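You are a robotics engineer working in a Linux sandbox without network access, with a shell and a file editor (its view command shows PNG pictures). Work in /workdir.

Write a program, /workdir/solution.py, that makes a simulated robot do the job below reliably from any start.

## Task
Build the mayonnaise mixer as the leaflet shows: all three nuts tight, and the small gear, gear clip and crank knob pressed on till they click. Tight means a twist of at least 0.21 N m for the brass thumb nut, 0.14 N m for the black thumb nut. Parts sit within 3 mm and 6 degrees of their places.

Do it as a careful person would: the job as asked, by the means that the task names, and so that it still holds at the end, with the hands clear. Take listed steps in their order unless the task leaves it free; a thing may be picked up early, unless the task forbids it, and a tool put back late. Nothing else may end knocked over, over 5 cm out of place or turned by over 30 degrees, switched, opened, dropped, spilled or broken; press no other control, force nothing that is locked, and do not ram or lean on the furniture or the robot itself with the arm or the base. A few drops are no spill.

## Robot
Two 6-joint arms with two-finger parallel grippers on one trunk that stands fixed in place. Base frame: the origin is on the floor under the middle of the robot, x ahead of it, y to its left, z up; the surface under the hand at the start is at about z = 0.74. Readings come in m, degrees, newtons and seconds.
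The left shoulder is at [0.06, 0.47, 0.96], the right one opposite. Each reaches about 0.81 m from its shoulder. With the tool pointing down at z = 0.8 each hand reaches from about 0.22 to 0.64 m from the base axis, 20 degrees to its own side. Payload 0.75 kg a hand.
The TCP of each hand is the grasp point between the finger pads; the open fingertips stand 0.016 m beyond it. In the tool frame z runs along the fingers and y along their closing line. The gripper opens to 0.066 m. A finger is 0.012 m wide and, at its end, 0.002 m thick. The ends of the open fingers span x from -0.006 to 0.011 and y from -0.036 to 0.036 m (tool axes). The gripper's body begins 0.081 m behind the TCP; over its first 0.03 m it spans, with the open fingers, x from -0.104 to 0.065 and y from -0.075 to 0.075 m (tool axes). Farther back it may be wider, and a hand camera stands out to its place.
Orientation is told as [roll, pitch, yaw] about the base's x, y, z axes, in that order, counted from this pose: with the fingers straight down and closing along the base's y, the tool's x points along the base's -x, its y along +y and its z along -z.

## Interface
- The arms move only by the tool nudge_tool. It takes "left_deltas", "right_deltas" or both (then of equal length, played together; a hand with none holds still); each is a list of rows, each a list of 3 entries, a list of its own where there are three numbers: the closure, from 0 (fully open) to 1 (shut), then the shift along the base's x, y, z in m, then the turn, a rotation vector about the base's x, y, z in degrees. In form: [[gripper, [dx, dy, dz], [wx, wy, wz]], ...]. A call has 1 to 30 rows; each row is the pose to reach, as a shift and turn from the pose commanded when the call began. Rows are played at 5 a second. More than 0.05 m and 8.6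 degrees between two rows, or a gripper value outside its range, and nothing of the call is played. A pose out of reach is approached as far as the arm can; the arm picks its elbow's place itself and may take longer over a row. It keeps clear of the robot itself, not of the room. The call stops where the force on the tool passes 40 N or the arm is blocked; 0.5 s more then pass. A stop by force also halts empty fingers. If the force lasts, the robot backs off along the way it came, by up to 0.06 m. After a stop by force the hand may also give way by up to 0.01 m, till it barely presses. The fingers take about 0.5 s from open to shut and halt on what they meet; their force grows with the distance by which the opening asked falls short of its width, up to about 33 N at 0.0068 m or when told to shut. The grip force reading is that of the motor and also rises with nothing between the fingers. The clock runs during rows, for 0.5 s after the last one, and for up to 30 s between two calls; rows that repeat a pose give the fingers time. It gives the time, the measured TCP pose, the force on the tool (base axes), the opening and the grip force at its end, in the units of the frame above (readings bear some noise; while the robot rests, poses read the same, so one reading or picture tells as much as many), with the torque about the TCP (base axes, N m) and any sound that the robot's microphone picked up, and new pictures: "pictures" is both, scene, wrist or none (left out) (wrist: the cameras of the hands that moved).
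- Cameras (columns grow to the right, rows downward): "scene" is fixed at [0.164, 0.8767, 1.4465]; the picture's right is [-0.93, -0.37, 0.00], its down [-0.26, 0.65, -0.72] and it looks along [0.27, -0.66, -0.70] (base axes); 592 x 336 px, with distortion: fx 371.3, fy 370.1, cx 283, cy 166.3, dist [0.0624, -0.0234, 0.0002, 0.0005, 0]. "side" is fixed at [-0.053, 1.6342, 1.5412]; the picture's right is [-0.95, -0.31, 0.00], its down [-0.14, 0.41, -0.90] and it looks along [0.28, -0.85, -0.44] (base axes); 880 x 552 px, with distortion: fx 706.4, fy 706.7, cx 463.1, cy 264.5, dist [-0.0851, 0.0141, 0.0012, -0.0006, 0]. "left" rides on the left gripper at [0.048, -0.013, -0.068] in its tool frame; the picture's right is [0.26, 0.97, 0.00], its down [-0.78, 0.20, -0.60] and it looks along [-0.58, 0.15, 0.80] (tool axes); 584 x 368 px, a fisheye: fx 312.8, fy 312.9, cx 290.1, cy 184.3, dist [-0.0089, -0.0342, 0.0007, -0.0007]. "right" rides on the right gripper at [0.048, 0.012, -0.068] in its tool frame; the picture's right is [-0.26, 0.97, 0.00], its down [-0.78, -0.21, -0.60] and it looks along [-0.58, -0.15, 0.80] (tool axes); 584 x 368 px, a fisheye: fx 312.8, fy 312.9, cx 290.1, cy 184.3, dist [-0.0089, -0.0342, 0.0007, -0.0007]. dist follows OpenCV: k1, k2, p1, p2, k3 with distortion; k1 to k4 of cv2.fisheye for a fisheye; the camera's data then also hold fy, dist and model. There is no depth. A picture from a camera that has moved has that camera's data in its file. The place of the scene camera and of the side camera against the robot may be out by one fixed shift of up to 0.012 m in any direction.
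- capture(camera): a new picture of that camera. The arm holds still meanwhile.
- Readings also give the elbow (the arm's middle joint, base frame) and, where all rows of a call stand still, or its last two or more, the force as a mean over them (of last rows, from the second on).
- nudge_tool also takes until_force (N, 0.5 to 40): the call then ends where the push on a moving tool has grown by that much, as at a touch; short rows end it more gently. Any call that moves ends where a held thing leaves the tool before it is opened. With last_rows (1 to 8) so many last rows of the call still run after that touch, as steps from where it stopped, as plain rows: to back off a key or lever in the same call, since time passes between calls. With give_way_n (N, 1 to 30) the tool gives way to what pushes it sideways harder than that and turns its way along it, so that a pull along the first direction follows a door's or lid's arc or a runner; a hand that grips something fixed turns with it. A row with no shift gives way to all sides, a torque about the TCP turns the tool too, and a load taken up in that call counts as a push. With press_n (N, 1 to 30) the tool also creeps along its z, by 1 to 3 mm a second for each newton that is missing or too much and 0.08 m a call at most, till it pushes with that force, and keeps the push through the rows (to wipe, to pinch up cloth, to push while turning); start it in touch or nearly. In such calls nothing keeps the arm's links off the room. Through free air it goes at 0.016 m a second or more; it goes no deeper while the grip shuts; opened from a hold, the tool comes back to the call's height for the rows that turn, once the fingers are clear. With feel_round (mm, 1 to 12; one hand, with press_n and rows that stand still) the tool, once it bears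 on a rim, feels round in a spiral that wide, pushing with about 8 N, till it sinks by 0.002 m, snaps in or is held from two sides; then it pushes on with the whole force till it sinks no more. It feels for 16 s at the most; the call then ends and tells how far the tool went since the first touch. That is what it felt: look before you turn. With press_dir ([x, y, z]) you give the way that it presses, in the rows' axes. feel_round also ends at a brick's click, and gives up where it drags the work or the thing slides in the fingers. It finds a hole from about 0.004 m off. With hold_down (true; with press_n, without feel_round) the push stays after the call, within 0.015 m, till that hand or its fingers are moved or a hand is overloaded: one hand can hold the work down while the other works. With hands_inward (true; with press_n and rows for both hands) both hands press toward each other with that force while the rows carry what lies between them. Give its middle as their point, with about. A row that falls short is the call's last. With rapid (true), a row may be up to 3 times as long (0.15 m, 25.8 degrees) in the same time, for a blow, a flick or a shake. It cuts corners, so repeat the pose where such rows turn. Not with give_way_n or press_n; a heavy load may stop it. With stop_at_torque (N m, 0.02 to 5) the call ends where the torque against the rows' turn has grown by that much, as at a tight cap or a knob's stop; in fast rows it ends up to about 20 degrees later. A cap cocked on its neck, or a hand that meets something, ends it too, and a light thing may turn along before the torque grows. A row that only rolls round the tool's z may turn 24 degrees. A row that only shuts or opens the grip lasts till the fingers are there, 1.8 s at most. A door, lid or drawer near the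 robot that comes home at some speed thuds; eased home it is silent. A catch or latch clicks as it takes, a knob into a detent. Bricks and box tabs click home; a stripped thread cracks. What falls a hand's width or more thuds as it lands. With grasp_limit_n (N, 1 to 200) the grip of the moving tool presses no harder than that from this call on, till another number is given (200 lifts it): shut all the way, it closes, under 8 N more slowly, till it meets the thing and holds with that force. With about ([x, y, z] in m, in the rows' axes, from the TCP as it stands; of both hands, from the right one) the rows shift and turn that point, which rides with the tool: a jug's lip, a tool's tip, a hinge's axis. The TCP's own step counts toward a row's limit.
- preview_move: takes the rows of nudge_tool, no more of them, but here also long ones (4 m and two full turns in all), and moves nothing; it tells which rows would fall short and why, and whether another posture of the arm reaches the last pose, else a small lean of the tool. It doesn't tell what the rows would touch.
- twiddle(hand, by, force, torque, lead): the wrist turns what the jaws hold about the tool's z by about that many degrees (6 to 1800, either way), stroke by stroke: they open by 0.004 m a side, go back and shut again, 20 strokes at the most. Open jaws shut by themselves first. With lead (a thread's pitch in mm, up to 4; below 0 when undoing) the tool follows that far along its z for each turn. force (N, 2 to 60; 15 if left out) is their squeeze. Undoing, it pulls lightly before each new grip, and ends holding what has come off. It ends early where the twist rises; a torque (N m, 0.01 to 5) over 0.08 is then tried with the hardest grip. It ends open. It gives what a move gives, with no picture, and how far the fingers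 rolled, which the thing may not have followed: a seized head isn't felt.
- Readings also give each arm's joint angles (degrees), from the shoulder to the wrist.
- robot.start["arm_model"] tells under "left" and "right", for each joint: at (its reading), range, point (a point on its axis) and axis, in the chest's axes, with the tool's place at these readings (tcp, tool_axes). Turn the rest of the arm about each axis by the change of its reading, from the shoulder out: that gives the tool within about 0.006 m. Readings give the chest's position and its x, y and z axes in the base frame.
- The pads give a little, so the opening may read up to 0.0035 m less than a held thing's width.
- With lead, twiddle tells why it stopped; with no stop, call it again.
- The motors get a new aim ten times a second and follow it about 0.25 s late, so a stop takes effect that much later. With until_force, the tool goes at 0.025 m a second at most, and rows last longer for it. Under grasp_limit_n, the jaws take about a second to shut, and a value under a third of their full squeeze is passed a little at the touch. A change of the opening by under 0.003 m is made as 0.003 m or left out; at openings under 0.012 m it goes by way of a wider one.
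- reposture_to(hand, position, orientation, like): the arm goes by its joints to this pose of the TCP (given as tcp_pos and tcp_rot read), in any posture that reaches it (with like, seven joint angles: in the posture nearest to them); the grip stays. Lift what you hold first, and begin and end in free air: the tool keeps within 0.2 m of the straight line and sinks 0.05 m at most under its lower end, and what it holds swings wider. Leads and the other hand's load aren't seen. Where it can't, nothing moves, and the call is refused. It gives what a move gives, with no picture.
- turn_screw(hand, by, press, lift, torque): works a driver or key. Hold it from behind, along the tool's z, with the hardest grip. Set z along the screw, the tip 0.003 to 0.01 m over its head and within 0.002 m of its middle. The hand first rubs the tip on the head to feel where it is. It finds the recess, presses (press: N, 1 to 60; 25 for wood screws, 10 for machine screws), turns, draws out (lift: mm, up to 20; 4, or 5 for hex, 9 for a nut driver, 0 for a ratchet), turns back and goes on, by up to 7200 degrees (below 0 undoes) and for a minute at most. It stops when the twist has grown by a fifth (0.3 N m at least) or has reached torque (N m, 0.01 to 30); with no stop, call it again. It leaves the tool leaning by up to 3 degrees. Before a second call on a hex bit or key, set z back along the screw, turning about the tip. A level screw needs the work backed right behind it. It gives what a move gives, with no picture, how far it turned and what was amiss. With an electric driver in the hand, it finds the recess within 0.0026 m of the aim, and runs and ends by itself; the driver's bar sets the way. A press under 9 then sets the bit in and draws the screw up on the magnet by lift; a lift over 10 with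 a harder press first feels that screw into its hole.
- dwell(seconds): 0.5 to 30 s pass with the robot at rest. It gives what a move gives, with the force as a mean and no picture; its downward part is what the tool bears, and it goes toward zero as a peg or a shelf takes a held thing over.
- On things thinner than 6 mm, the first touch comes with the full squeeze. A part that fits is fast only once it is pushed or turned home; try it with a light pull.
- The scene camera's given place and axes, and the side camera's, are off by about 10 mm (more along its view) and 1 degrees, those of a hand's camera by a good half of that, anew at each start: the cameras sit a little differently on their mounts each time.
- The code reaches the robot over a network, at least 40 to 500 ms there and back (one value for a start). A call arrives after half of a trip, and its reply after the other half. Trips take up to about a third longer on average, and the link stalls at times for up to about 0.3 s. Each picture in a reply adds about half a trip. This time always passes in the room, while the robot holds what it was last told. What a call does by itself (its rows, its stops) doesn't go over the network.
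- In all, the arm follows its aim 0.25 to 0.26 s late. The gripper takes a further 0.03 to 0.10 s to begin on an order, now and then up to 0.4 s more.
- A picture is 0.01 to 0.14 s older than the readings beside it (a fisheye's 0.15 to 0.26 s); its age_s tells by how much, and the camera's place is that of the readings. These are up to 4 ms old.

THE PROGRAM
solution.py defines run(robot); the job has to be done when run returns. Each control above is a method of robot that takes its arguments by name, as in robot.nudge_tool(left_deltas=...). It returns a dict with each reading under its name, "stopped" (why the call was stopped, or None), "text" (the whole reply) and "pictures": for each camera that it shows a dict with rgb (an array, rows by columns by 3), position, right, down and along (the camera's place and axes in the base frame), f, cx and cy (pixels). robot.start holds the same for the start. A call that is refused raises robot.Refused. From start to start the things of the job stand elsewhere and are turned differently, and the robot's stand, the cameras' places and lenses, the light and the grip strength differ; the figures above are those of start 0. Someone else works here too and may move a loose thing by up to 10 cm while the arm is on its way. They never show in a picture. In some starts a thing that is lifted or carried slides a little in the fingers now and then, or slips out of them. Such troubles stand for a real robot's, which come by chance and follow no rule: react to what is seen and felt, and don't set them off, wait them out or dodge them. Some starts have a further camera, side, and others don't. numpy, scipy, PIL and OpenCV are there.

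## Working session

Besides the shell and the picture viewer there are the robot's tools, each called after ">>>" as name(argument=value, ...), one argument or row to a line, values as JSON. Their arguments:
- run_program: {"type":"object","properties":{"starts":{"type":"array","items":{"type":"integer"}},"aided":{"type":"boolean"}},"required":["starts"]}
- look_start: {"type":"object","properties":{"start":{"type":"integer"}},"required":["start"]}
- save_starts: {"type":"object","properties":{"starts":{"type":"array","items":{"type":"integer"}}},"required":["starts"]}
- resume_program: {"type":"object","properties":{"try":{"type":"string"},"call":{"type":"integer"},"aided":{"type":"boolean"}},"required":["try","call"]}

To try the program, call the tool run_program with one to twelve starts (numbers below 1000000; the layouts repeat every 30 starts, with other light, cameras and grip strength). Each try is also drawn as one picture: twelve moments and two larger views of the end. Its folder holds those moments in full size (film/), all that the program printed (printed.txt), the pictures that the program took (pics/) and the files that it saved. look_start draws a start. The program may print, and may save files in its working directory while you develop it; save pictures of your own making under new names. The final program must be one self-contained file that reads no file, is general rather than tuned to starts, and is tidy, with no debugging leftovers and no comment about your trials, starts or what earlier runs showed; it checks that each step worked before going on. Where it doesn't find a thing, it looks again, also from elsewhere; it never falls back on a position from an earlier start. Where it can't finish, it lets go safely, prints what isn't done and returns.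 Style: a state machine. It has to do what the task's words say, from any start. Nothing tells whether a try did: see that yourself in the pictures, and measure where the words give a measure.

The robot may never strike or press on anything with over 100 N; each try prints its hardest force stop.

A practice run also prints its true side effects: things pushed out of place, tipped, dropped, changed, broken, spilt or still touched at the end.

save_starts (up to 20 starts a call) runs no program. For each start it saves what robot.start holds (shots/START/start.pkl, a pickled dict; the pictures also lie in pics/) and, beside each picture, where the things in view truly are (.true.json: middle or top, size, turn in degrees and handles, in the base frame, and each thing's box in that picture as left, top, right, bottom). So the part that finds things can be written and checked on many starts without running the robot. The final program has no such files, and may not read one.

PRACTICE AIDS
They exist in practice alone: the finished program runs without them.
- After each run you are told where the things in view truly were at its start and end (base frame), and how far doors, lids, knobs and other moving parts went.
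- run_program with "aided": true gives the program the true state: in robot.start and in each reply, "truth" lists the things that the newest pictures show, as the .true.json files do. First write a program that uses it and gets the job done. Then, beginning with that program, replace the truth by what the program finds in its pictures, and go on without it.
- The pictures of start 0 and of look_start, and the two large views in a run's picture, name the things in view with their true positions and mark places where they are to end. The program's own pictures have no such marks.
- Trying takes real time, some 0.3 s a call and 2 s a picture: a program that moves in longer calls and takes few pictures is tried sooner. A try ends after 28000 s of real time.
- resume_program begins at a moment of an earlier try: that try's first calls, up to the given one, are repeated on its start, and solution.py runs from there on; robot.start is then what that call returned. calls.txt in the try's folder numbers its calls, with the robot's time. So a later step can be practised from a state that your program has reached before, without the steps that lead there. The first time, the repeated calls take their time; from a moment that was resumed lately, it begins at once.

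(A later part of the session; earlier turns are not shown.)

```bash
cd /workdir; sed -n 278,330p src/20_vision.py; sed -n 1,25p src/65_finding.py; cat src/30_shapes.py
```

```text
        T, slides = nudged(T, step[:6], pivot), slides + step[6:].reshape(-1, 2)
        found = (np.minimum(1.6 * clear, 1) * np.exp(-0.5 * ((offsets - (slopes @ step)[:, None]) / 0.8) ** 2)).max(1)
        result = Fit(T, float(found @ weights / weights.sum()), len(weights), np.linalg.inv(normal)[:6, :6])
    return result


def edge_maps(view):
    """For eight directions: how clearly the picture has an edge across that direction at or next to each pixel."""
    if view.maps is None:
        dx, dy = (cv2.Sobel(view.smooth, cv2.CV_32F, a, 1 - a) / 8 for a in (1, 0))
        xx, xy, yy = (dx * dx).sum(2), (dx * dy).sum(2), (dy * dy).sum(2)
        view.maps = []
        for a in np.arange(8) * np.pi / 8:
            c, s = np.float32(np.cos(a)), np.float32(np.sin(a))
            across = np.maximum(c * c * xx + 2 * c * s * xy + s * s * yy, 0)
            strength = np.maximum(np.sqrt(across) - 1.5 * np.sqrt(np.maximum(xx + yy - across, 0)) - 2, 0)
            view.maps.append(cv2.GaussianBlur(cv2.dilate(strength / (strength + 8), np.ones((3, 3))), (0, 0), 1.0))
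    return view.maps


def match_map(view, shape, T, radius, others=()):
    """How well the shape's outline matches when it is slid over the picture by up to so many pixels, and the
    share of its edge points that is in sight."""
    index, _, pixels, normals = seen_edges(view, shape, T, others)
    total = np.zeros((2 * radius + 1,) * 2, np.float32)
    if len(index) < 8:
        return total, 0.0
    maps, skip = edge_maps(view), max(1, len(index) // (30 + 3 * radius))
    bins = np.round(np.arctan2(normals[:, 1], normals[:, 0]) * 8 / np.pi).astype(int) % 8
    weights = shape.edges[index, 7]
    for (u, v), k, weight in zip((np.round(pixels[::skip]).astype(int) - radius).tolist(), bins[::skip], weights[::skip].tolist()):
        patch = maps[k][max(v, 0):v + 2 * radius + 1, max(u, 0):u + 2 * radius + 1]
        total[max(-v, 0):max(-v, 0) + patch.shape[0], max(-u, 0):max(-u, 0) + patch.shape[1]] += weight * patch
    return total / weights[::skip].sum(), len(index) / len(shape.edges)


def slide_shape(view, shape, T, radius):
    """The score and the pose at which the shape's outline matches best when it is slid over the picture."""
    total, share = match_map(view, shape, T, radius)
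    if not share:
        return 0.0, T
    _, points, pixels, _ = seen_edges(view, shape, T)
    middle, distance = pixels.mean(0), np.linalg.norm(apply(T, points) - view.pose[:3, 3], axis=1).mean()
    slid = middle + np.array(np.unravel_index(total.argmax(), total.shape))[::-1] - radius
    return float(total.max()), pose(distance * (view.rays(slid) - view.rays(middle))) @ T


# ----------------------------------------------------------------------------
# Finding the parts: their colours tell where to try, and their edges how they lie.
# ----------------------------------------------------------------------------
CLOTH_TINT, TRAY_TINT = (0.42, -0.68), (0.22, -0.13)
DARK_PARTS = ('needle', 'clip', 'black nut')


def off_tray(at):
    return np.maximum(np.abs(at[..., 0] + 20) - 150, np.abs(at[..., 1]) - 400)


def base_among(others):
    return [pair for pair in others if pair[0] is BASE]


def on_base(at, others):
    """Which points are over the base, which is one of the (shape, pose) pairs."""
    return distances(at.reshape(-1, 3) * (1, 1, 0) + Z, base_among(others), 1.0).reshape(at.shape[:-1]) < 0


def ground_at(at, others=(), margin=0.0):
    """The height of the surface under a point."""
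    return np.select([off_tray(at) > -margin, ~on_base(at, others), at[..., 2] < POST_TOP], [TABLE_TOP, 0.0, BASE_TOP], DECK_TOP)


# ----------------------------------------------------------------------------
# The shapes of the gripper, the mixer's base and what stands round it.
# ----------------------------------------------------------------------------
FINGERTIP, FULL_OPENING = 16.0, 66.0
POSTS = ((-15, 85), (-15, -85), (93.8, 0))
TABLE_TOP, BLOCK_TOP, BASE_TOP, POST_TOP, DECK_TOP, STUD_TOP = -12.0, 12.0, 18.0, 108.0, 118.0, 129.1


def finger_shape(opening):
    """Both fingers in the tool frame, as they look."""
    s = Shape()
    for side in (1, -1):
        def at(x, y, z):
            return np.array([x, side * (y + opening / 2), z])
        near, far, near_out, far_out = at(8.9, -0.2, 14.4), at(-1, -0.2, 14.4), at(8.9, 1.4, 14.4), at(-1, 1.4, 14.4)
        knee, knee_out, back = at(16.4, 3.9, -24), at(16.4, 18.9, -24), at(-20.3, 5.1, -40)
        s.line(near, far, weight=2).line(near_out, knee_out).line(far, back).line(near, knee, weight=0.5)
        s.hull([near, far, near_out, far_out, knee, knee_out, back, at(-31, 8, -70), at(-31, 32, -70),
                at(19, 8, -70), at(19, 32, -70)])
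        s.hull([at(x, y, z) for x, z in ((16, -24), (23, -31), (26.5, -40), (25, -52), (10, -60), (5, -30))
                for y in (4.5, 25)])
    return s


def gripper_points(opening):
    """Points on the outside of the gripper in the tool frame, each with the room that it needs round it."""
    points = []
    for z in (16, 12, 7, 1, -7, -15, -24, -33, -43, -55, -68):
        x0, x1, y0, y1, room = (np.interp(-z, (-16, 0, 24, 40, 70), ends) for ends in (
            (-6, -7, -15, -21, -31), (9, 12, 16.5, 26.5, 26.5), (0, 0, 4, 5, 8), (2, 8, 19, 27, 40), (0, 0, 1, 2, 4)))
        points += [(x, side * (y + opening / 2), z, room) for x in (x0, (x0 + x1) / 2, x1) for y in (y0, y1) for side in (1, -1)]
    for x0, x1, y, front, back in ((-28, 28, 75, -83, -112), (-104, -42, 24, -83, -130), (34, 64, 33, -62, -98)):
        for z, spacing, room in ((front, 14, 9), (back, 26, 8)):
            points += zip(*grid(*(np.linspace(a, b, 1 + round((b - a) / spacing)) for a, b in ((x0, x1), (-y, y))), [z], [room]))
    points += zip(*grid((-35, 35), (-35, 35), (-145, -180, -215), [8]))
    return np.array(points)


def base_shape():
    s = Shape(4.0).outline([(-74, -104.2), (114.2, -104.2), (114.2, 104.2), (-74, 104.2)], 16.6)
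    s.box(-74, 114.2, -104.2, 104.2, 0, 16.6).tube(60.3, 16, 22.5, bore=56.9)
    s.spacing = 2.5
    s.circle(56.9, 22.5, weight=0.5).circle(60.3, 22.5, weight=0.5).circle(56.9, 17, weight=0.5).circle(60.3, 17, weight=0.5)
    s.spacing = 1.5
    for at in POSTS:
        s.rod(8.7, BASE_TOP, POST_TOP, at, weight=0.5).circle(8.7, POST_TOP, at)
    for at in POSTS[:2]:
        s.rod(3.75, POST_TOP, STUD_TOP - 1, at).circle(3.05, STUD_TOP, at, weight=0.5)
    return s


def tray_shape():
    s = Shape(8.0).box(-169.3, 129.3, -399.3, 399.3, TABLE_TOP, -0.7)
    for z in (-0.7, TABLE_TOP):
        s.outline([(-169.3, -399.3), (129.3, -399.3), (129.3, 399.3), (-169.3, 399.3)], z)
    return s


def stand_shapes():
    """The holders on the tray."""
    stands = [(x, y, r, h) for x, r, h in ((-54.7, 10.8, 11.7), (-121.7, 8.1, 23.7)) for y in (275, 340)]
    stands += [(-79.8, 180, 9.9, 21.7), (-125, 65, 3.9, 15)]
    blocks = ((-40, 18, -200, -190), (-40, 18, -310, -300), (99, 109, -275, -225))
    return [Shape().tube(r, 0, h, (x, y)) for x, y, r, h in stands] + [Shape().box(*sides, 0, BLOCK_TOP) for sides in blocks]


def upright(*shapes):
    """The shapes as (shape, pose) pairs."""
    return [(shape, np.eye(4)) for shape in shapes]


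OPEN_GRIPPER = gripper_points(FULL_OPENING)
BASE, TRAY, STANDS = base_shape(), tray_shape(), stand_shapes()
FIXTURE = tray_shape().add(BASE)
SURFACES = Shape().box(-900, 600, -1200, 1200, -200, TABLE_TOP), Shape().box(-170, 130, -400, 400, -200, 0)
ROBOT_PLATE = Shape().box(-300, 172, -610, 610, 600, 845)    # in the robot's frame
# The room that the hands keep out of till they have seen what is in it.
ROOM_FOR_PARTS = Shape().box(-230, 200, -700, 750, 0, 110)
ROOM_FOR_LEAFLET = Shape().hull([(x, y, z) for x, z in ((190, -12), (270, 270), (400, 270), (400, -12)) for y in (-330, 330)])
```

```bash
cd /workdir; cat src/35_parts.py; cat src/70_handling.py
```

```text
# ----------------------------------------------------------------------------
# The parts: how they look, where the fingers may take them, and where they go.
# ----------------------------------------------------------------------------
ENDWISE = 90    # the lean of a grip by a part's two ends, and of no other


@dataclass
class Grip:
    pose: np.ndarray    # of the tool, in the part's frame
    touch: np.ndarray    # the point between the pads, in the part's frame
    lean: float
    width: float
    opening: float
    cost: float


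def grips(touch, width, ways=(0,), leans=(0, 60), cost=0.0, depths=(10, 6, 3), slacks=(14, 7), floor=-99.0, ceiling=199.0):
    """The ways to take a part at one spot: closing across each of these ways, leaning from its axis within that
    range, more or less deep, but with the corners of the fingertips between floor and ceiling."""
    found = []
    for lean in (lean for a in (0, 10, *range(20, 181, 8)) if leans[0] <= a <= leans[1] for lean in {a, -a}):
        sin, cos = abs(np.sin(np.radians(lean))), np.cos(np.radians(lean))
        deepest = ((touch[2] - floor if cos > 0 else ceiling - touch[2]) - 7.5 * sin) / abs(cos)
        for depth in sorted({min(depth, deepest) for depth in depths if deepest > 1}):
            found += [Grip(pose(touch) @ spin(2, way) @ spin(1, 180 + lean) @ shift(x=-1.5, z=depth - FINGERTIP), np.array(touch, float),
                           lean, width, min(width + slack, FULL_OPENING), cost + min((lean / 55) ** 2, 6.5) + 3 / (depth + 1) + 4 / slack)
                      for way in ways for slack in slacks]
    return found


def endwise(length, depth):
    """The ways to take a lying part by its two ends, which serve only to get it to a freer spot."""
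    middle = np.array([0, 0, length / 2])
    return [Grip(pose(middle) @ spin(1, -90) @ spin(2, 90) @ grip.pose, middle, ENDWISE, length, grip.opening, grip.cost)
            for grip in grips((0, 0, 0), length, (0, 180), (0, 0), 8.0, (depth,), (12, 6))]


class Part:
    """A kind of part. Its frame has z along its axis, from its lower end. Its tint is the logarithm of red and of
    blue over green, and its period is the turn that leaves it the same. It is looked for at its tilts, after a fall
    at its tumbles too, and it may be put down at its rests."""

    def __init__(self, name, shape, grips, tint=None, period=0.0, tilts=(0,), tumbles=(), rests=(0,)):
        self.name, self.shape, self.grips, self.tint, self.period = name, shape, grips, tint, period
        self.tilts, self.tumbles, self.rests = tilts, tumbles, rests
        low, high = shape.skin.min(0), shape.skin.max(0)
        self.size = norm(high - low)
        points = np.column_stack(grid(*np.linspace(low, high, 24).T))
        core = points[shape.distance(points, opaque=True) < -1.2]
        self.middle, self.core = core.mean(0), core[::1 + len(core) // 150]
        self.spins = spin(2, np.arange(0, 360, period or 15))


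def base():
    by_post = [grip for at in POSTS[:2] for z in (40, 60, 80)
               for grip in grips((*at, z), 17.4, range(0, 360, 20), (44, 92), z / 30, (9,), (20,))]
    return Part('base', BASE, by_post, period=360)


def jar():
    s = Shape(3).circle(55.2, 74.5).circle(51.2, 74.5).circle(51.2, 3.2).circle(55.2, 0, weight=0.5).line((0, 0, 0), (0, 0, 74), 55.2)
    s.tube(55.2, 0, 75, bore=51.2, opaque=False).tube(55.2, 0, 3.2, opaque=False)
    s.spacing = 1
    s.rod(9.05, 3.2, 25.3).circle(9.05, 25.3).circle(6.1, 25.3).circle(9.05, 3.2, weight=0.5)
    return Part('jar', s, grips((53.2, 0, 62), 4, (90, 270), (0, 52), depths=(12,), slacks=(20,)))


def beater():
    s = Shape(1).rod(3.75, 76.9, 109.5).circle(2.75, 111).rod(3.75, 0, 57.6, weight=0.4).tube(2.75, 109, 111)
    s.rod(6.8, 57.6, 76.9).circle(6.8, 76.9).circle(6.8, 57.6, weight=0.5).tube(33.5, 5, 49, opaque=False)
    s.spacing = 2.5
    for T in spin(2, np.arange(6) * 60):
        for a, b in (((6, 0, 59.9), (33.2, 0, 49.7)), ((35.2, 0, 44.7), (35.2, 0, 8.4)), ((32.2, 0, 5.4), (22, 0, 5.4))):
            s.line(*apply(T, [a, b]), 0.9, weight=0.5)
    return Part('beater', s, grips((0, 0, 70), 13.6, (0, 15, 30, 45), (0, 92), depths=(7,), slacks=(16,)), period=60, tumbles=(9, 90, 102, 114))


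def collar():
    s = Shape(2.5).circle(58.2, 13.4).circle(44.1, 13.4).circle(58.2, 6.9).circle(44.1, 0, weight=0.6).circle(49, 0, weight=0.5)
    s.tube(58.2, 6.9, 13.4, bore=44.1).tube(49, 0, 8, bore=44.1)
    return Part('collar', s, grips((51.1, 0, 10), 14.1, (90, 270), (0, 52), depths=(8, 4)), (0.48, -0.53), tilts=(0, 11))


def deck():
    corners = [(-45.1, -100.2), (12.1, -100.2), (12.1, -22.1), (114.2, -22.1), (114.2, 22.1), (12.1, 22.1), (12.1, 100.2), (-45.1, 100.2)]
    s = Shape(2.5).outline(corners, 9.8).outline(corners, 0, weight=0.4).box(-45.1, 12.1, -100.2, 100.2, 0, 9.8).box(7, 114.2, -22.1, 22.1, 0, 9.8)
    s.spacing = 1.2
    for side in (1, -1):
        s.circle(8, 9.8, (-15, side * 85)).circle(15, 9.8, (-28, side * 24)).circle(8.65, 9.8, (-28, side * 24))
    s.circle(8, 9.8)
    for x, top in ((33.1, 28), (93.8, 42)):
        s.rod(3.85, 9.8, top - 1, (x, 0)).circle(3.15, top, (x, 0), weight=0.5)
    across_bar = [grip for y in (38, -38) for grip in grips((-16.5, y, 5), 57.2, (90, 270), (0, 52), 0.5, (9,), (14,))]
    return Part('deck', s, grips((26, 0, 5), 44.2, (0, 180), (0, 52), depths=(9,)) + across_bar, (0.04, -0.11), period=360)


def nut(name, r, tint, tilts):
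    s = Shape(1).circle(r, 15).circle(r, 5.5).rod(r, 5.5, 15).circle(4.35, 15, weight=3)
    s.rod(8.5, 0, 5.5, weight=0.5).circle(8.5, 0, weight=0.5).circle(4.35, 0, weight=1.5)
    by_head = grips((0, 0, 10.5), 2 * r, leans=(0, 140), depths=(7, 3.5), floor=2)
    from_below = grips((0, 0, 6.5), 2 * r, leans=(108, 180), cost=1.0, depths=(5.5,), ceiling=13.7)
    by_boss = grips((0, 0, 1.5), 17, leans=(100, 180), cost=3.0, depths=(3,), slacks=(9,), ceiling=7)
    return Part(name, s, by_head + from_below + by_boss + endwise(15, 4), tint,
                tilts=tilts, tumbles=(23, 40, 90, 150, 180), rests=(0, 90, 104, 180))


def small_gear():
    s = Shape(1).teeth(10, 9.6, 15, 10, 2.2, 0.6).rod(8.4, 10, 20.2).circle(8.4, 20.2)
    by_hub = grips((0, 0, 17.5), 16.8, (0, 18), (0, 44), depths=(6,), slacks=(16, 8), floor=11.3)
    by_teeth = grips((0, 0, 7.5), 28.8, leans=(0, 36), cost=0.5, depths=(6,), floor=1.3)
    from_aside = grips((0, 0, 5), 28.8, leans=(44, 180), cost=3.0, depths=(7, 3)) + grips((0, 0, 19), 16.8, leans=(52, 100), cost=4.0, depths=(4,))
    return Part('small gear', s, by_hub + by_teeth + from_aside + endwise(20.2, 4), GREY, 36, (0, 20, 39), (90, 123, 180), (0, 90, 123))


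def middle_gear():
    s = Shape(1.3).teeth(16, 17, 22.3, 9.7, 2.1, 0.56).circle(4.35, 9.7, weight=2)
    from_above = grips((0, 0, 7.5), 44, (0, 11.25), depths=(6,), floor=1.3)
    from_aside = grips((0, 0, 9.5), 44, leans=(52, 84), cost=3.0, depths=(6,), floor=1.3)
    return Part('middle gear', s, from_above + from_aside, (-0.45, 0.48), 22.5, (0, 10, 21, 33))


def clip():
    s = Shape(0.8).rod(8.5, 0, 11.8).circle(8.5, 0).circle(8.5, 11.8).circle(6.5, 13.9).tube(6.5, 11, 13.9).circle(4, 0, weight=0.5)
    from_above = grips((0, 0, 8.5), 17, depths=(7,), floor=1.5)
    from_aside = grips((0, 0, 7), 17, leans=(0, 140), cost=1.0, depths=(5,)) + grips((0, 0, 7), 17, leans=(44, 140), cost=2.0, depths=(2,))
    from_below = grips((0, 0, 3), 17, leans=(116, 180), cost=1.0, depths=(6, 3), ceiling=12.6)
    return Part('clip', s, from_above + from_aside + from_below + endwise(13.9, 4), GREY, tumbles=(90, 180), rests=(0, 90, 108, 180))


def large_gear():
    s = Shape(2).teeth(32, 37.5, 42.4, 10, 2.1, 0.6)
    s.spacing = 1
    s.rod(11.8, 10, 22).circle(11.8, 22).circle(11.8, 10, weight=0.5).circle(4.4, 22).add(PIN)
    return Part('large gear', s, grips((0, 0, 19), 23.6, range(0, 360, 15), depths=(7,), slacks=(12,), floor=11.3), (1.2, -0.13), 360, (0, 12))


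def knob():
    s = Shape(1).rod(8.5, 0, 30).line((0, 0, 30), (0, 0, 36), 8.5, end_radius=11.5).rod(11.5, 36, 49.5).tube(8.5, 29, 37)
    s.circle(8.5, 0).circle(5.5, 0).circle(11.5, 36, weight=0.5).circle(9.8, 49.5, radius=1.7).tube(9.8, 49, 50).tube(9.8, 49, 51.2, opaque=False)
    by_head = grips((0, 0, 42), 23, leans=(0, 140))
    by_stem = grips((0, 0, 21), 17, leans=(0, 132), cost=0.3, depths=(6, 3))
    by_foot = grips((0, 0, 4), 17, leans=(100, 180), cost=4.0, depths=(4,))
    return Part('knob', s, by_head + by_stem + by_foot + endwise(50.5, 6), (0.25, -0.39), tilts=(0, 85), tumbles=(70, 100, 180), rests=(0, 85))


def dripper(name, tint):
    s = Shape(1.3).rod(14.9, 11.1, 53.6).circle(14.9, 53.6).circle(11.5, 53.6).circle(14.9, 11.1).rod(4.9, 0, 11.1).circle(4.9, 0)
    by_cup = grips((0, 0, 42), 29.8, leans=(0, 140), depths=(11, 7, 3.5)) + grips((0, 0, 26), 29.8, leans=(0, 124), cost=0.3, depths=(9,))
    by_ends = [grip for z in (14, 51) for grip in grips((0, 0, z), 29.8, leans=(52, 140), cost=4.0, depths=(4,), slacks=(7,))]
    by_nozzle = grips((0, 0, 1.5), 9.8, leans=(84, 148), cost=6.0, depths=(5,), slacks=(8,), ceiling=10.5)
    return Part(name, s, by_cup + by_ends + by_nozzle, tint, tilts=(0, 90), tumbles=(70, 110, 180), rests=(0, 90))


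def needle():
    s = Shape(1).rod(2.2, 1, 46.5, weight=0.35).rod(7.8, 46.5, 58.1).circle(7.8, 46.5).circle(7.8, 58.1, weight=0.7)
    s.circle(5.9, 60.1, weight=0.7).tube(5.9, 57, 60.1).circle(1.5, 0, weight=3).circle(2.2, 0.8, weight=3).tube(1.5, 0, 1)
    by_shaft = [grip for z in (15, 26, 37) for grip in grips((0, 0, z), 4.4, leans=(0, 140), cost=5.0, depths=(0.09 * z + 1,), slacks=(10,))]
    by_head = grips((0, 0, 53), 15.6, leans=(0, 140), depths=(6, 4, 2))
    for grip in by_head:
        grip.cost += 1.5 * (grip.lean < -55)    # the camera wouldn't see the tip
    return Part('needle', s, by_head + by_shaft, GREY, tilts=(0, 70, 83, 96, 109, 180), rests=(83, 120))


def leaflet():
    """The leaflet on its easel, with the lines that are printed on it."""
    def at(y, up):
        return up * 0.5, y, up * 0.866
    s = Shape(5).hull([at(y, up) for y in (211, -211) for up in (0, 305)] + [(170, 211, 0), (170, -211, 0)])
    for y, low, high, weight in ((211, 3, 305, 0.5), (-211, 3, 305, 0.5), (120, 12, 276, 0.5), (39, 12, 276, 0.5), (-108, 17, 78, 4), (-177, 17, 78, 4)):
        s.line(at(y, low), at(y, high), weight=weight)
    for up, left, right, weight in ((3, 211, -211, 1), (100, 201, -201, 0.5), (17, -108, -177, 4), (78, -108, -177, 4)):
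        s.line(at(left, up), at(right, up), weight=weight)
    board = Part('leaflet', s, [], period=360)
    board.middle, board.size = np.array(at(-142, 48)), 180
    return board


CRANK_PIN, GREY = (29.1, 0), (0.01, 0.0)
PIN = Shape(0.7).rod(3.95, 10, 21.3, CRANK_PIN).circle(3.95, 21.3, CRANK_PIN).circle(3.95, 10, CRANK_PIN).circle(2.9, 22.5, CRANK_PIN)
PARTS = {part.name: part for part in (
    base(), jar(), beater(), collar(), deck(), nut('brass nut', 14.7, (0.28, -1.08), (0, 23, 40, 57, 73, 90)),
    small_gear(), middle_gear(), clip(), large_gear(), nut('black nut', 13.3, GREY, (0,)), knob(),
    dripper('oil dripper', (0.25, -1.5)), dripper('lemon dripper', (-0.55, -0.91)), needle())}
LEAFLET = leaflet()


# ----------------------------------------------------------------------------
# What a hand does with a part.
# ----------------------------------------------------------------------------
def work_fingers(hand, width, **options):
    hand.set_opening(width)
    return hand.nudge([np.zeros(6)], **options)


def go_straight(hand, T, step=12.0, **options):
    reply = hand.straight_to(T, step, **options)
    if reply['stopped'] or hand.fell_short:
        raise Trouble(f'the {hand.name} hand did not get through ({reply["stopped"] or "out of reach"})')
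    return reply


def squared(held, grip):
    """The pose of a part in the tool frame once the pads have centred it and set it square."""
    touch = apply(held, grip.touch)
    closing = held[:3, :3] @ grip.pose[:3, 1]
    return shift(y=-touch[1]) @ swing(closing, Y, touch) @ held


def holding(hand, grip):
    return hand.closure == 1 and -3.4 < hand.opening - grip.width < 1.8


def grasp(hand, part, grip, T, obstacles, hiders):
    """Takes a last look at a part that is about at that pose, and shuts the fingers on it. Gives its pose as seen."""
    hand.set_opening(grip.opening)
    view = look_from(hand, hand.joints_for(T @ grip.pose @ shift(z=-STANDOFF)), obstacles)
    fit = refit([view], part, T, hiders, 1.5, 1.5)
    note('last look', fit.score, fit.count, twist(fit.pose @ pose(grip.touch), T @ pose(grip.touch)))
    if fit.score < 0.3:
        raise Trouble(f'the {part.name} is not before the fingers')
    low = grip.width < 6 or part.name == 'middle gear'    # for these the fingertips go down to the ground
    tool = fit.pose @ grip.pose @ shift(z=2.0 * low)
    go_straight(hand, tool @ shift(z=-20))
    hand.settle(tool @ shift(z=-20), (0, 0, 10), 1.2, 2)
    go_straight(hand, tool, 6)
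    hand.settle(tool, (0, 0, 10), 1.5, 2)
    if norm(apply(tool, (0, 0, 10)) - apply(hand.tool, (0, 0, 10))) > 5:
        raise Trouble(f'the fingers are held up at the {part.name}')
    work_fingers(hand, 0)
    note('gripped', hand.opening, grip.width, twist(np.eye(4), inv(hand.tool) @ tool), hand.squeeze)
    if not holding(hand, grip):
        raise Trouble(f'the fingers missed the {part.name}')
    return fit.pose


def drag(hand, point, step):
    """Slides what the fingers hold at that point over its ground, bit by bit and with no more force than it takes.
    Gives the shift that it has made."""
    begin, gone, force = hand.tool, np.zeros(3), 6.0
    for _ in range(30):
        if (step - gone) @ unit(step) < 2 or force > 26 or hand.reply['stopped']:
            break
        way, before = unit(step - gone), gone
        hand.follow(hand.joints_for(pose(gone + way * [[2], [4]]) @ begin), push=hand.pushing(force * way, point), touching=True)
        gone = (apply(hand.tool, point) - apply(begin, point)) * (1, 1, 0)
        note('drag', force, gone, twist(hand.tool, begin)[2:], hand.opening, hand.reply[hand.name + '_contact_force'], [t['centre'] + [t['yaw'], t['tilt']] for t in LOG.truth.get('gear deck', [])])
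        force += np.interp((gone - before) @ way, (1, 3, 5, 9), (2, 0, 0, -2))
    ease(hand)
    return (apply(hand.tool, point) - apply(begin, point)) * (1, 1, 0)


def measure_load(hand, part, grip):
    """Finds where the part is in the fingers; it may have slid or swung between the pads. Gives how far, at most,
    it is from where it was thought to be."""
    if not holding(hand, grip):
        raise Trouble(f'the {part.name} is not in the fingers')
    view, held = hand.view(), hand.load[1]
    view.pose, view.blockers = hand.mount, view.blockers[:1]
    down, touch = -hand.tool[2, :3] * (1, 0, 1), apply(held, grip.touch)

    def fit(slide, swung):
        guess = pose(slide * down) @ turn(swung * Y, touch) @ held
        found = fit_shape([view], part.shape, guess, [1.5, 0.4, 1.5, 1.0, 4, 1.5], 10, pivot=grip.touch, axes=held[:3, :3].T)
        found.score -= np.dot(gap(found.pose @ pose(grip.touch), held @ pose(grip.touch)), (0.008, 0.006))
        return found
    best = max((fit(slide, swung) for slide in (0, 3.5, 7) for swung in (0, -7, 7, -15, 15)), key=lambda found: found.score)
    note('in hand', best.score, best.count, hand.opening, twist(best.pose @ pose(grip.touch), held @ pose(grip.touch)))
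    if best.score > 0.27:
        hand.load = part.shape, best.pose
    return np.linalg.norm(apply(hand.load[1], part.shape.skin) - apply(held, part.shape.skin), axis=1).max()


def height_over(hand, goal):
    """How far the held part is above its goal."""
    return float((hand.tool @ hand.load[1])[2, 3] - goal[2, 3])


def tool_for(hand, goal, above=0.0):
    return shift(z=above) @ goal @ inv(hand.load[1])


def bear_down(hand, goal, force, circle=0.0, **options):
    """Pushes the held part straight down from the height where it is. It goes round its goal in a widening
    spiral meanwhile if a radius is given."""
    tip = hand.load[1][:3, 3]
    miss = (goal[:3, 3] - apply(hand.tool, tip)) * (1, 1, 0)
    turns = np.linspace(0, 3, 22) if circle else np.zeros(1)
    spiral = circle * np.sqrt(turns / 3)[:, None] * spin(2, 360 * turns)[:, :3, 0]
    path = hand.joints + hand.wrist_step(tip, miss + np.vstack([[np.zeros(3)] * 2, spiral, [np.zeros(3)]]))
    hand.side[1] = 1
    ramp = np.minimum(np.arange(1, len(path) + 1) / 3, 1)[:, None]
    return hand.follow(path, push=ramp * hand.pushing(-force * Z, tip), touching=True, **options)


def slide_on(hand, goal, depth, entered, aside):
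    """Lowers the held part onto its peg or into its hole, which begins at that depth over the goal. False if it
    doesn't get down to the height at which it has entered, or ends further aside than it can be."""
    tip = hand.load[1][:3, 3]
    hand.steer(tool_for(hand, goal, depth + 3.5), tip)
    hand.settle(tool_for(hand, goal, depth + 3), tip)
    note('aimed', twist(hand.tool @ hand.load[1], goal))
    hand.steer(tool_for(hand, goal, max(depth - 4.5, -0.5)), tip, 2.0, touching=True)
    for circle in (0, 2, 3.5, 5):
        note('entering', circle, height_over(hand, goal) - depth, twist(hand.tool @ hand.load[1], goal)[:2])
        if height_over(hand, goal) < entered - 0.6 * (circle < 3) or hand.reply['stopped']:
            break
        bear_down(hand, goal, 4.5, circle)
    return height_over(hand, goal) < entered and norm((apply(hand.tool, tip) - goal[:3, 3])[:2]) < aside


def push_home(hand, goal, within):
    """Takes a part that has entered its place down till it is that near its seat, if it can."""
    tip = hand.load[1][:3, 3]
    if height_over(hand, goal) > 3:
        along = shift(z=-height_over(hand, goal)) @ hand.tool
        hand.steer(blend(along, tool_for(hand, goal), 0.3), tip, 3.0, touching=True)
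    for force, circle, near in ((3, 0, 0.8), (6, 1.5, within - 0.8), (9, 2.5, within)):
        note('seating', force, twist(hand.tool @ hand.load[1], goal))
        if height_over(hand, goal) < near:
            break
        bear_down(hand, goal, force, circle)


def press_down(hand, goal, forces, clicks):
    """Bears down harder and harder till more than so many clicks have been heard, or the fingers slide past the goal."""
    for force in forces:
        if hand.clicks > clicks or height_over(hand, goal) < -3 or hand.reply['stopped']:
            break
        bear_down(hand, goal, force, rest=3)
        note('press', force, twist(hand.tool @ hand.load[1], goal), brief(hand.reply))
    ease(hand)
    return hand.clicks > clicks


def ease(hand):
    """Takes the push off."""
    hand.follow([hand.joints], touching=True)


def back_off(hand):
    """Leaves a place with open fingers along the tool, or with a load straight up, as far as the arm can."""
    hand.straight_to(shift(z=LIFT) @ hand.tool if hand.load else hand.tool @ shift(z=-STANDOFF), 9)


def pressing_tools(top):
    """Tool poses in which the lower corners of the fingertips touch a level top, and each one's corner in the tool frame."""
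    way, lean = grid(np.arange(0, 360, 15), np.arange(-60, 61, 10))
    corners = np.column_stack([4 + 5.5 * np.sign(lean), 0 * way, 0 * way + FINGERTIP])
    return top @ spin(2, way) @ spin(1, 180 - lean) @ pose(-corners), corners


def best_stroke(hand, centre, G, opening, obstacles):
    """The best clockwise sweep about the z axis of a pose that the arm can make with the tool at G in it: its worth,
    where it begins, and how many degrees it has. A long one is good, and so is a bent elbow."""
    ways = -np.arange(0, 360, 5)
    tools = centre @ spin(2, ways) @ G
    q = hand.joints_for(tools)
    ok = (hand.margin(q) > 2) & (q[:, 4] > 22) & (np.abs(np.roll(q, -1, 0) - q).max(1) < 16)
    ok[ok] = clearance(tools[ok], gripper_points(opening), obstacles, 14.0) > 1.5
    strokes = []
    for bend in (36, 44, 52, 60):
        fine = np.tile(ok & (q[:, 2] > bend), 2)
        lengths = [5 * max(np.argmin(fine[k:]) - 1, 0) for k in range(len(ways))]
        strokes.append((np.log(max(max(lengths) - 12, 0.1)) + bend / 22, ways[np.argmax(lengths)], max(lengths)))
    return max(strokes)


def sweep(hand, centre, G, begin, end, sink=0.0, pace=7.8, **options):
    """Turns the tool about the z axis of a pose, from one way to another, while it sinks."""
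    shares = np.linspace(0, 1, 2 + int(abs(end - begin) / pace))[1:]
    return hand.follow(hand.joints_for(shift(z=-sink * shares) @ centre @ spin(2, begin + (end - begin) * shares) @ G), **options)
```

```bash
cd /workdir; sed -n 1,400p src/80_assembly.py
```

```text
# ----------------------------------------------------------------------------
# The job, as a state machine: each state is a method that gives the next one.
# ----------------------------------------------------------------------------
PITCH, THREAD = 1.25, 7.5    # of the nuts: how far they sink in a turn, and in all
FREE_TURN = 2070    # the degrees that a nut turns before it comes near its seat
TIGHT = {'brass nut': 0.21, 'black nut': 0.14}    # N m
SEARCH_ORDER = (('deck', 'large gear', 'collar', 'middle gear'), ('lemon dripper', 'oil dripper', 'knob', 'brass nut'),
                ('jar',), ('beater',), ('small gear', 'black nut', 'needle', 'clip'))
MOST_SETBACKS, MOST_STOPOVERS = 14, 10    # for one thing
MOST_PULL = 38.0    # how far the base may be drawn from where it stood


@dataclass(eq=False)
class Thing:
    """One of the kit's parts, and its step in the leaflet."""
    part: Part
    parent: object    # the thing that it sits on
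    seat: np.ndarray    # its pose on that thing
    depth: float    # how far it slides on or in
    rise: float    # how far over its seat it is clear of everything
    joint: str
    pose: np.ndarray = None    # None while it is in a hand or hasn't been found
    placed: bool = False
    fast: bool = False
    done: bool = False
    turned: float = 0.0
    stops: float = 0.0    # how often the twist has ended a stroke
    fell: bool = False
    setbacks: int = 0
    searches: int = 0
    tries: int = 0    # how often it was to be taken from where it is
    stopovers: int = 0
    misfits: int = 0    # how often it didn't go on
    doubts: int = 0    # how often it was found wanting in its place
    missed_at: tuple = ()    # the spots where it was looked for in vain
    missed_by: tuple = ()    # the tool poses in which the fingers failed to take it

    @property
    def place(self):
        return self.parent.pose @ self.seat

    @property
    def middle(self):
        return apply(self.pose, self.part.middle)

    @property
    def tilts(self):
        return tuple(sorted({*self.part.tilts, *(self.part.tumbles if self.fell or len(self.missed_at) + self.searches > 2 else ())}))


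def kit():
    """The things in the order of the leaflet's steps."""
    def thing(name, parent, at, depth, joint='rest', rise=0):
        things.append(Thing(PARTS[name], parent, pose(at), depth, max(depth, rise) + 12, joint))
        return things[-1]
    base = Thing(PARTS['base'], None, None, 0, 0, 'rest', np.eye(4), placed=True, fast=True, done=True)
    things = [base]
    jar = thing('jar', base, (0, 0, BASE_TOP), 5)
    thing('beater', jar, (0, 0, 5), 20.5)
    thing('collar', jar, (0, 0, 68), 7)
    deck = thing('deck', base, (0, 0, POST_TOP), 23)
    for at in POSTS[:2]:
        thing('brass nut', base, (*at, POST_TOP + 10), 11.1, 'screw')
    thing('small gear', deck, (0, 0, 10), 16, 'press')
    thing('middle gear', deck, (33.1, 0, 10), 18)
    thing('clip', deck, (33.1, 0, 20), 8, 'press')
    crank = thing('large gear', deck, (93.8, 0, 10), 32)
    thing('black nut', deck, (93.8, 0, 32), 10, 'screw')
    thing('knob', crank, (*CRANK_PIN, 10), 12.5, 'press')
    cups = [thing(name, deck, (-28, y, -1.3), 11.1) for name, y in (('oil dripper', 24), ('lemon dripper', -24))]
    for cup in cups:
        thing('needle', cup, (0, 0, 10), 14, rise=40)
    return things


def thread_height(nut):
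    return nut.place[2, 3] + max(THREAD - PITCH * nut.turned / 360, 0)


class Scene:
    """What is known of the table, and the looking that keeps it known."""

    def __init__(self, robot):
        self.hands = [Hand(robot, name) for name in SIDE]
        self.hand = self.hands[1]
        self.things = kit()
        self.base, self.deck, self.crank, self.knob = map(self.named, ('base', 'deck', 'large gear', 'knob'))
        self.clutter = upright(ROOM_FOR_PARTS, ROOM_FOR_LEAFLET)
        self.home = self.base.middle    # where the base stood at first
        self.slid = np.zeros(3)    # how far it has been drawn since the tray was last seen
        self.mixer_lost = False

    def named(self, name):
        return next(thing for thing in self.things if thing.part.name == name)

    def missing(self):
        return [thing for thing in self.things if thing.pose is None]

    def shapes(self, *but):
        return [(thing.part.shape, thing.pose) for thing in self.things if thing.pose is not None and thing not in but]

    def hiders(self, *but):
        return upright(*STANDS) + self.shapes(*but)

    def obstacles(self, *but):
        robot = pose(np.mean([hand.errors[:3] - hand.shoulder for hand in self.hands], 0))
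        return upright(*SURFACES) + [(ROBOT_PLATE, robot)] + self.clutter + self.hiders(*but)

    def neighbours(self, thing, within):
        """The loose things next to one, the nearest first."""
        gaps = {other: distances(apply(other.pose, other.part.shape.skin), [(thing.part.shape, thing.pose)], within).min()
                for other in self.things if other is not thing and other.pose is not None and not other.placed}
        return sorted((other for other in gaps if gaps[other] < within), key=gaps.get)

    def use(self, hand):
        """Makes room for that hand."""
        if self.hand is not hand:
            park(self.hand, self.obstacles())
        self.hand = hand

    def look_at(self, at, distance, count=1, steepness=0.85, but=None):
        """Pictures of a spot from several sides, as near to that distance as a hand can get."""
        obstacles, hiders = self.obstacles(), self.hiders(but)
        for further in (0, 45, 105, 180):
            for hand in sorted(self.hands, key=lambda hand: norm(hand.errors[:2] - at[:2]) - 120 * (hand is self.hand)):
                q, sides = lookouts(hand, at, distance + further, obstacles)
                if len(q) < 20:
                    continue
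                self.use(hand)
                hidden = np.any([shape.hides(apply(inv(T), at + 200 * sides), apply(inv(T), at)) for shape, T in hiders], 0)
                views, cost = [], 5 * np.abs(sides[:, 2] - steepness) + 4 * hidden
                for _ in range(count):
                    if clearance(hand.tool[None], OPEN_GRIPPER, obstacles)[0] > 8:
                        hand.set_opening(FULL_OPENING)
                    choice = np.argmin(cost + 0.3 * effort(hand, q))
                    views.append(look_from(hand, q[choice], obstacles))
                    cost += 3 * np.maximum(0, 1 - angle(sides, sides[choice]) / 45)
                return views
        return []

    def look_over(self, xs, ys, distance, steepness):
        """Pictures of the table at a grid of spots, from well above what may lie there."""
        known, self.clutter = self.clutter, self.clutter + upright(ROOM_FOR_PARTS)
        try:
            return [view for k, y in enumerate(ys[::-SIDE[self.hand.name]]) for x in xs[::(-1) ** k]
                    for view in self.look_at(np.array([x, y, 0]), distance, steepness=steepness)]
        finally:
            self.clutter = known

    def find(self, charts, things, taken=()):
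        """Gives each of the things the best fit in the charts that no other thing has a better claim to, and that
        is clear of the shapes that are taken. A weak fit has to wait for a second search, among fewer spots."""
        for names, least in product(SEARCH_ORDER, (0.4, 0.2)):
            wanted, claims = [thing for thing in things if thing.part.name in names and thing.pose is None], []
            for part, thing in {thing.part: thing for thing in wanted}.items():
                count = sum(other.part is part for other in wanted) + len(thing.missed_at)
                for fit in (fit for chart in charts for fit in search_chart(chart, part, count, self.hiders() + self.clutter, thing.tilts)):
                    doubts = sum(norm(apply(fit.pose, part.middle) - at) < 25 for at in thing.missed_at)
                    doubts += 2 * overlaps(part, fit.pose, self.clutter) + 0.5 * (off_tray(apply(fit.pose, part.middle)) > 70)
                    claims.append((fit.score * 0.7 ** doubts, part, rested(part, fit.pose, self.shapes())))
            for score, part, T in sorted(claims, key=lambda claim: -claim[0]):
                thing = next((thing for thing in wanted if thing.part is part and thing.pose is None), None)
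                note('claim', part.name, score, apply(T, part.middle), bool(thing)) if score > least and not overlaps(part, T, [*taken, *self.shapes()]) else 0
                if thing and score > least and not overlaps(part, T, [*taken, *self.shapes()]):
                    thing.pose = T

    def search(self, things, around=None):
        """Looks for the things round a spot, or over the whole table."""
        if around is None:
            views = self.look_over((-125, 0, 140), np.linspace(-520, 580, 9), 250, (0.95, 0.85, 0.75)[things[0].searches % 3])
            low, high = (-215, -680), (340, 760)
        else:
            x, y, _ = around
            views = self.look_over((x - 55, x + 55), (y - 60, y + 60), 230, 1.0)
            low, high = (max(x - 170, -215), y - 170), (x + 170, y + 170)
        charts = [Chart(views, low, high, self.shapes(), height=height) for height in (9, 58)]
        if things[0].fell and self.deck.placed:
            charts.append(Chart(views, (-130, -160), (150, 160), self.shapes(), DECK_TOP))
        self.find(charts, things, [(cup.part.shape, cup.place) for cup in self.things if 'dripper' in cup.part.name and self.deck.placed])

    def spot(self, thing, views, least=0.33):
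        """Looks for a loose thing close to where it was last seen. False if it isn't there."""
        part, others = thing.part, self.hiders(thing)
        fit = best_fit(views, part, [(1.0, thing.pose)] + search_near(views, part, thing.middle, 14, others, thing.tilts), others)
        note('spot', part.name, fit.score, fit.count, apply(fit.pose, part.middle) - thing.middle, angle(fit.pose[:3, 2], Z), above_ground(part, fit.pose, others))
        if fit.score > least:
            thing.pose = rested(part, fit.pose, others)
        return fit.score > least

    def in_place(self, thing, views):
        """The fit of a thing that has been put in its place. A needle may lean any way in its dripper, and the knob
        may have turned the crank."""
        guesses = [thing.pose]
        if thing.part.name == 'needle':
            guesses += list(thing.place @ spin(2, np.arange(0, 360, 60)) @ spin(1, 3.5))
        if thing is self.knob:
            guesses += list(self.crank.pose @ spin(2, np.arange(-24, 25, 6)) @ thing.seat)
        fit = max((refit(views, thing.part, T, self.hiders(thing), 2.5, 3) for T in guesses), key=lambda fit: fit.score)
        if thing is self.knob and fit.score > 0.4:
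            self.turn_crank(apply(fit.pose, thing.part.middle))
        return fit

    def move_mixer(self, step):
        for thing in self.things:
            if thing.placed:
                thing.pose = step @ thing.pose

    def follow_mixer(self, views):
        """Allows for a slip of the base on the tray; the deck shows it best once it is on. False if it isn't seen."""
        root = self.deck if self.deck.done else self.base
        shape, others = root.part.shape, self.hiders(root)

        def best(starts, reach):
            fits = [fit_shape(views, shape, T, [4, 4, 1.5, 0.2, 0.2, 1.5], reach, others) for T in starts]
            return max(fits, key=lambda fit: fit.score)
        fit = max(best([root.pose], 8), best([root.pose], 18), key=lambda fit: fit.score)
        if fit.score < 0.65:
            x, y, way = grid((-10, 0, 10), (-10, 0, 10), np.arange(-15, 16, 5))
            fit = best([fit.pose, best(root.pose @ shift(x, y) @ spin(2, way), 14).pose], 8)
        note('mixer', fit.score, fit.count, twist(fit.pose, root.pose), 'base', self.base.pose[:2, 3], heading(self.base.pose[:3, 0]))
        if fit.score < 0.5 or fit.count < 130:
            return False
        step = levelled(fit.pose) @ inv(levelled(root.pose))
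        if np.linalg.norm(apply(step, BASE.skin) - BASE.skin, axis=1).max() > 1.8:
            self.move_mixer(step)
        for view in views:
            view.pose = root.pose @ inv(fit.pose) @ view.pose
        return True

    def follow_tray(self, views):
        """Allows for the tray having slid along with the base. False if it isn't seen."""
        fits = [fit_shape(views, TRAY, pose(share * self.slid), [8, 8, 1.5, 0.2, 0.2, 2], 14, self.shapes()) for share in np.linspace(0, 1, 5)]
        fit = max(fits, key=lambda fit: fit.score)
        note('tray', fit.score, fit.count, twist(fit.pose, np.eye(4)), self.slid)
        if fit.score > 0.4:
            self.move_tray(levelled(fit.pose))
        return fit.score > 0.4

    def move_tray(self, step):
        """As places are told from the tray, it is all else that shifts."""
        back = inv(step)
        for hand in self.hands:
            hand.errors[:4] = *apply(back, hand.errors[:3]), hand.errors[3] + heading(back[:3, 0])
        for thing in self.things:
            if thing.pose is not None and (thing.placed or off_tray(thing.middle) > 0):
                thing.pose = back @ thing.pose
        self.clutter, self.home, self.slid = [(shape, back @ T) for shape, T in self.clutter], apply(back, self.home), np.zeros(3)

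    def follow_crank(self, views):
        """Sees where the crank's pin is while that is bare, as the large gear is free to turn."""
        gear, others = self.crank, self.hiders(self.crank)
        if gear.placed and not self.knob.placed:
            fit = turned_to_pin(views, gear.part, refit(views, gear.part, gear.pose, others).pose, others)
            note('crank', fit.score, heading(fit.pose[:3, 0]), heading(gear.pose[:3, 0]))
            if fit.score > 0.4:
                gear.pose = gear.pose @ spin(2, heading(fit.pose[:3, 0]) - heading(gear.pose[:3, 0]))

    def turn_crank(self, toward):
        """Allows for the crank's pin having gone round to that point. Gives the pin's shift."""
        before = self.knob.place[:3, 3]
        self.crank.pose = self.crank.pose @ spin(2, heading(apply(inv(self.crank.pose), toward)))
        return self.knob.place[:3, 3] - before

    def takes(self, thing, obstacles):
        """The holds that take the thing. One that is like a failed one costs more."""
        poses = thing.pose @ thing.part.spins
        tools = poses @ np.array([grip.pose for grip in thing.part.grips])[:, None]
        alike = sum((np.abs(tools[..., :3, 1] @ T[:3, 1]) > 0.92) & (tools[..., :3, 2] @ T[:3, 2] > 0.96) for T in thing.missed_by)
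        return holds(self.hands, thing.part, poses, LIFT, obstacles, 0.5, 2.5 * alike)

    def can_take(self, thing, obstacles):
        return min(hold.cost for hold in self.takes(thing, obstacles)) < 12

    def pull_steps(self):
        """The shifts of the base that there is room for, beginning with none. The tray goes along for half the way at least."""
        loose = np.vstack([apply(T, shape.skin) for shape, T in self.hiders(*(thing for thing in self.things if thing.placed))])
        steps = spin(2, np.arange(90, 271, 5))[:, None, :3, 0] * np.arange(4, 2 * MOST_PULL, 2)[:, None]
        gap = min(distances(loose, base_among(self.shapes()), 10).min() - 1, 9)
        room = np.array([[distances(loose - step / 2, base_among(self.shapes()), 10).min() > gap for step in row] for row in steps])
        near_home = np.linalg.norm(steps + self.base.middle - self.home, axis=2) < MOST_PULL
        return np.vstack([np.zeros(3), steps[np.cumprod(room, 1).astype(bool) & near_home]])

    def pull_for_crank(self):
        """The shift of the base that brings the crank's axle into easy reach. None if there is no need, or little to gain."""
        steps = self.pull_steps()
        axle = apply(self.base.pose, (*POSTS[2], 0)) + steps
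        far = np.min([np.linalg.norm(axle[:, :2] - hand.errors[:2], axis=1) for hand in self.hands], 0)
        cost = np.maximum(far, EASY_REACH) + 0.2 * np.linalg.norm(steps, axis=1)
        return steps[cost.argmin()] if cost[0] > max(cost.min() + 10, HARD_REACH) else None

    def pull_from(self, thing):
        """The shift of the base that leaves most room round a thing beside the tray. None if that is of no use."""
        steps = self.pull_steps()
        posts = apply(self.base.pose, [(*at, 0) for at in POSTS]) + steps[:, None]
        room = np.linalg.norm((posts - thing.middle)[..., :2], axis=2).min(1)
        return steps[room.argmax()] if off_tray(thing.middle) > 0 and room[0] < min(room.max() - 10, 120) else None


class Assembly:
    def __init__(self, robot):
        self.robot = robot
        self.scene = Scene(robot)
        self.step = self.scene.things[0]    # the thing whose turn it is
        self.thing = self.grip = self.taken = self.goal = None    # the thing in work, its grip, and where it comes from and goes to
        self.stopover = self.inspected = False
        self.mishaps = 0    # since the part in the hand was taken
        self.clicks = self.pulls = 0
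        self.pull = None    # the shift that the base is to make
        self.stroke = 0, 0    # on a nut: where it begins, and its length

    @property
    def hand(self):
        return self.scene.hand

    def run(self, state):
        while state:
            note('STATE', state.__name__, self.step.part.name)
            checkpoint((self, state.__name__), state.__name__)
            try:
                state = state()
            except (Trouble, self.robot.Refused) as trouble:
                print(f'Setback: {trouble}.')
                note('SETBACK', trouble)
                self.step.setbacks += 1
                over = self.step.setbacks - MOST_SETBACKS
                state = self.recover if over < 0 else self.give_up if over < 3 else None

    # Getting to know the arms and the table

    def locate_mixer(self):
        """Finds the base roughly with all cameras. Before another look, one of the hands goes elsewhere."""
        hands, pictures = self.scene.hands, self.robot.start['pictures']
        if self.step.setbacks:
            park(hands[self.step.setbacks % 2], upright(*SURFACES, ROOM_FOR_PARTS))
            pictures = {name: self.robot.capture(camera=name)['pictures'][name] for name in pictures}
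        origin = find_mixer(pictures.values())
        for hand in hands:
            hand.expect(origin)
        return self.calibrate_arms

    def calibrate_arms(self):
        for hand in self.scene.hands:
            self.scene.use(hand)
            calibrate(hand, self.scene.obstacles())
        return self.survey

    def survey(self):
        scene = self.scene
        views = scene.look_over((-115, 105), np.linspace(-480, 540, 9), 260, 1.0)
        for hand in scene.hands:
            hand.cast[:] = colour_cast([view for view in views if view.hand is hand])
        charts, leaflet = [Chart(views, (-205, -580), (300, 720), scene.shapes(), height=height) for height in (9, 58)], find_leaflet(views)
        scene.clutter = upright(ROOM_FOR_LEAFLET) if leaflet is None else [(LEAFLET.shape, leaflet)]
        scene.find(charts, [thing for thing in scene.things if thing.part.name in SEARCH_ORDER[0]])
        scene.clutter += charts[0].cloth(scene.hiders())
        scene.find(charts, scene.missing())
        if scene.missing():
            scene.search(scene.missing())
        for first, second in zip(scene.things, scene.things[1:]):
            if first.part is second.part and second.pose is not None and first.middle[1] < second.middle[1]:
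                first.pose, second.pose = second.pose, first.pose
        return self.choose_part

    # Finding the next part

    def choose_part(self):
        """The next part is that of the next step. Before the deck goes on, what it would shut in is moved."""
        scene = self.scene
        waiting = [thing for thing in scene.things if not thing.done]
        if not waiting:
            return self.finish if self.inspected else self.inspect
        self.step = self.thing = step = waiting[0]
        if scene.mixer_lost:
            return self.find_base
        if self.wants_pull():
            return self.pull_base
        if step.placed:
            return self.check_part
        if step is scene.deck:
            mixer = [(BASE, scene.base.pose), (step.part.shape, step.place)]
            for thing in waiting[1:]:
                if thing.pose is not None and not thing.stopovers and distances(thing.middle[None], mixer[:1], 90)[0] < 80:
                    if not scene.can_take(thing, upright(*SURFACES) + mixer):
                        return self.set_aside(thing)
        return self.search_part if step.pose is None else self.look_at_part

    def set_aside(self, thing):
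        self.thing = thing
        thing.stopovers += 1
        return self.look_at_part

    def look_at_part(self):
        """Looks closely at the part, and if it doesn't show, from further off, where the hand shades it less."""
        scene, thing = self.scene, self.thing
        misses, thing.tries = len(thing.missed_at), thing.tries + 1
        for look in range(2 if thing.tries <= 4 else 0):
            steepness = (0.75, 0.85, 0.95)[(misses + thing.tries + look) % 3]
            views = scene.look_at(thing.middle, 125 + 50 * look + 0.43 * thing.part.size, 2, steepness, thing)
            if views and scene.spot(thing, views, 0.33 if look else max(0.33 - 0.02 * misses, 0.26)):
                for other in scene.neighbours(thing, 45):
```

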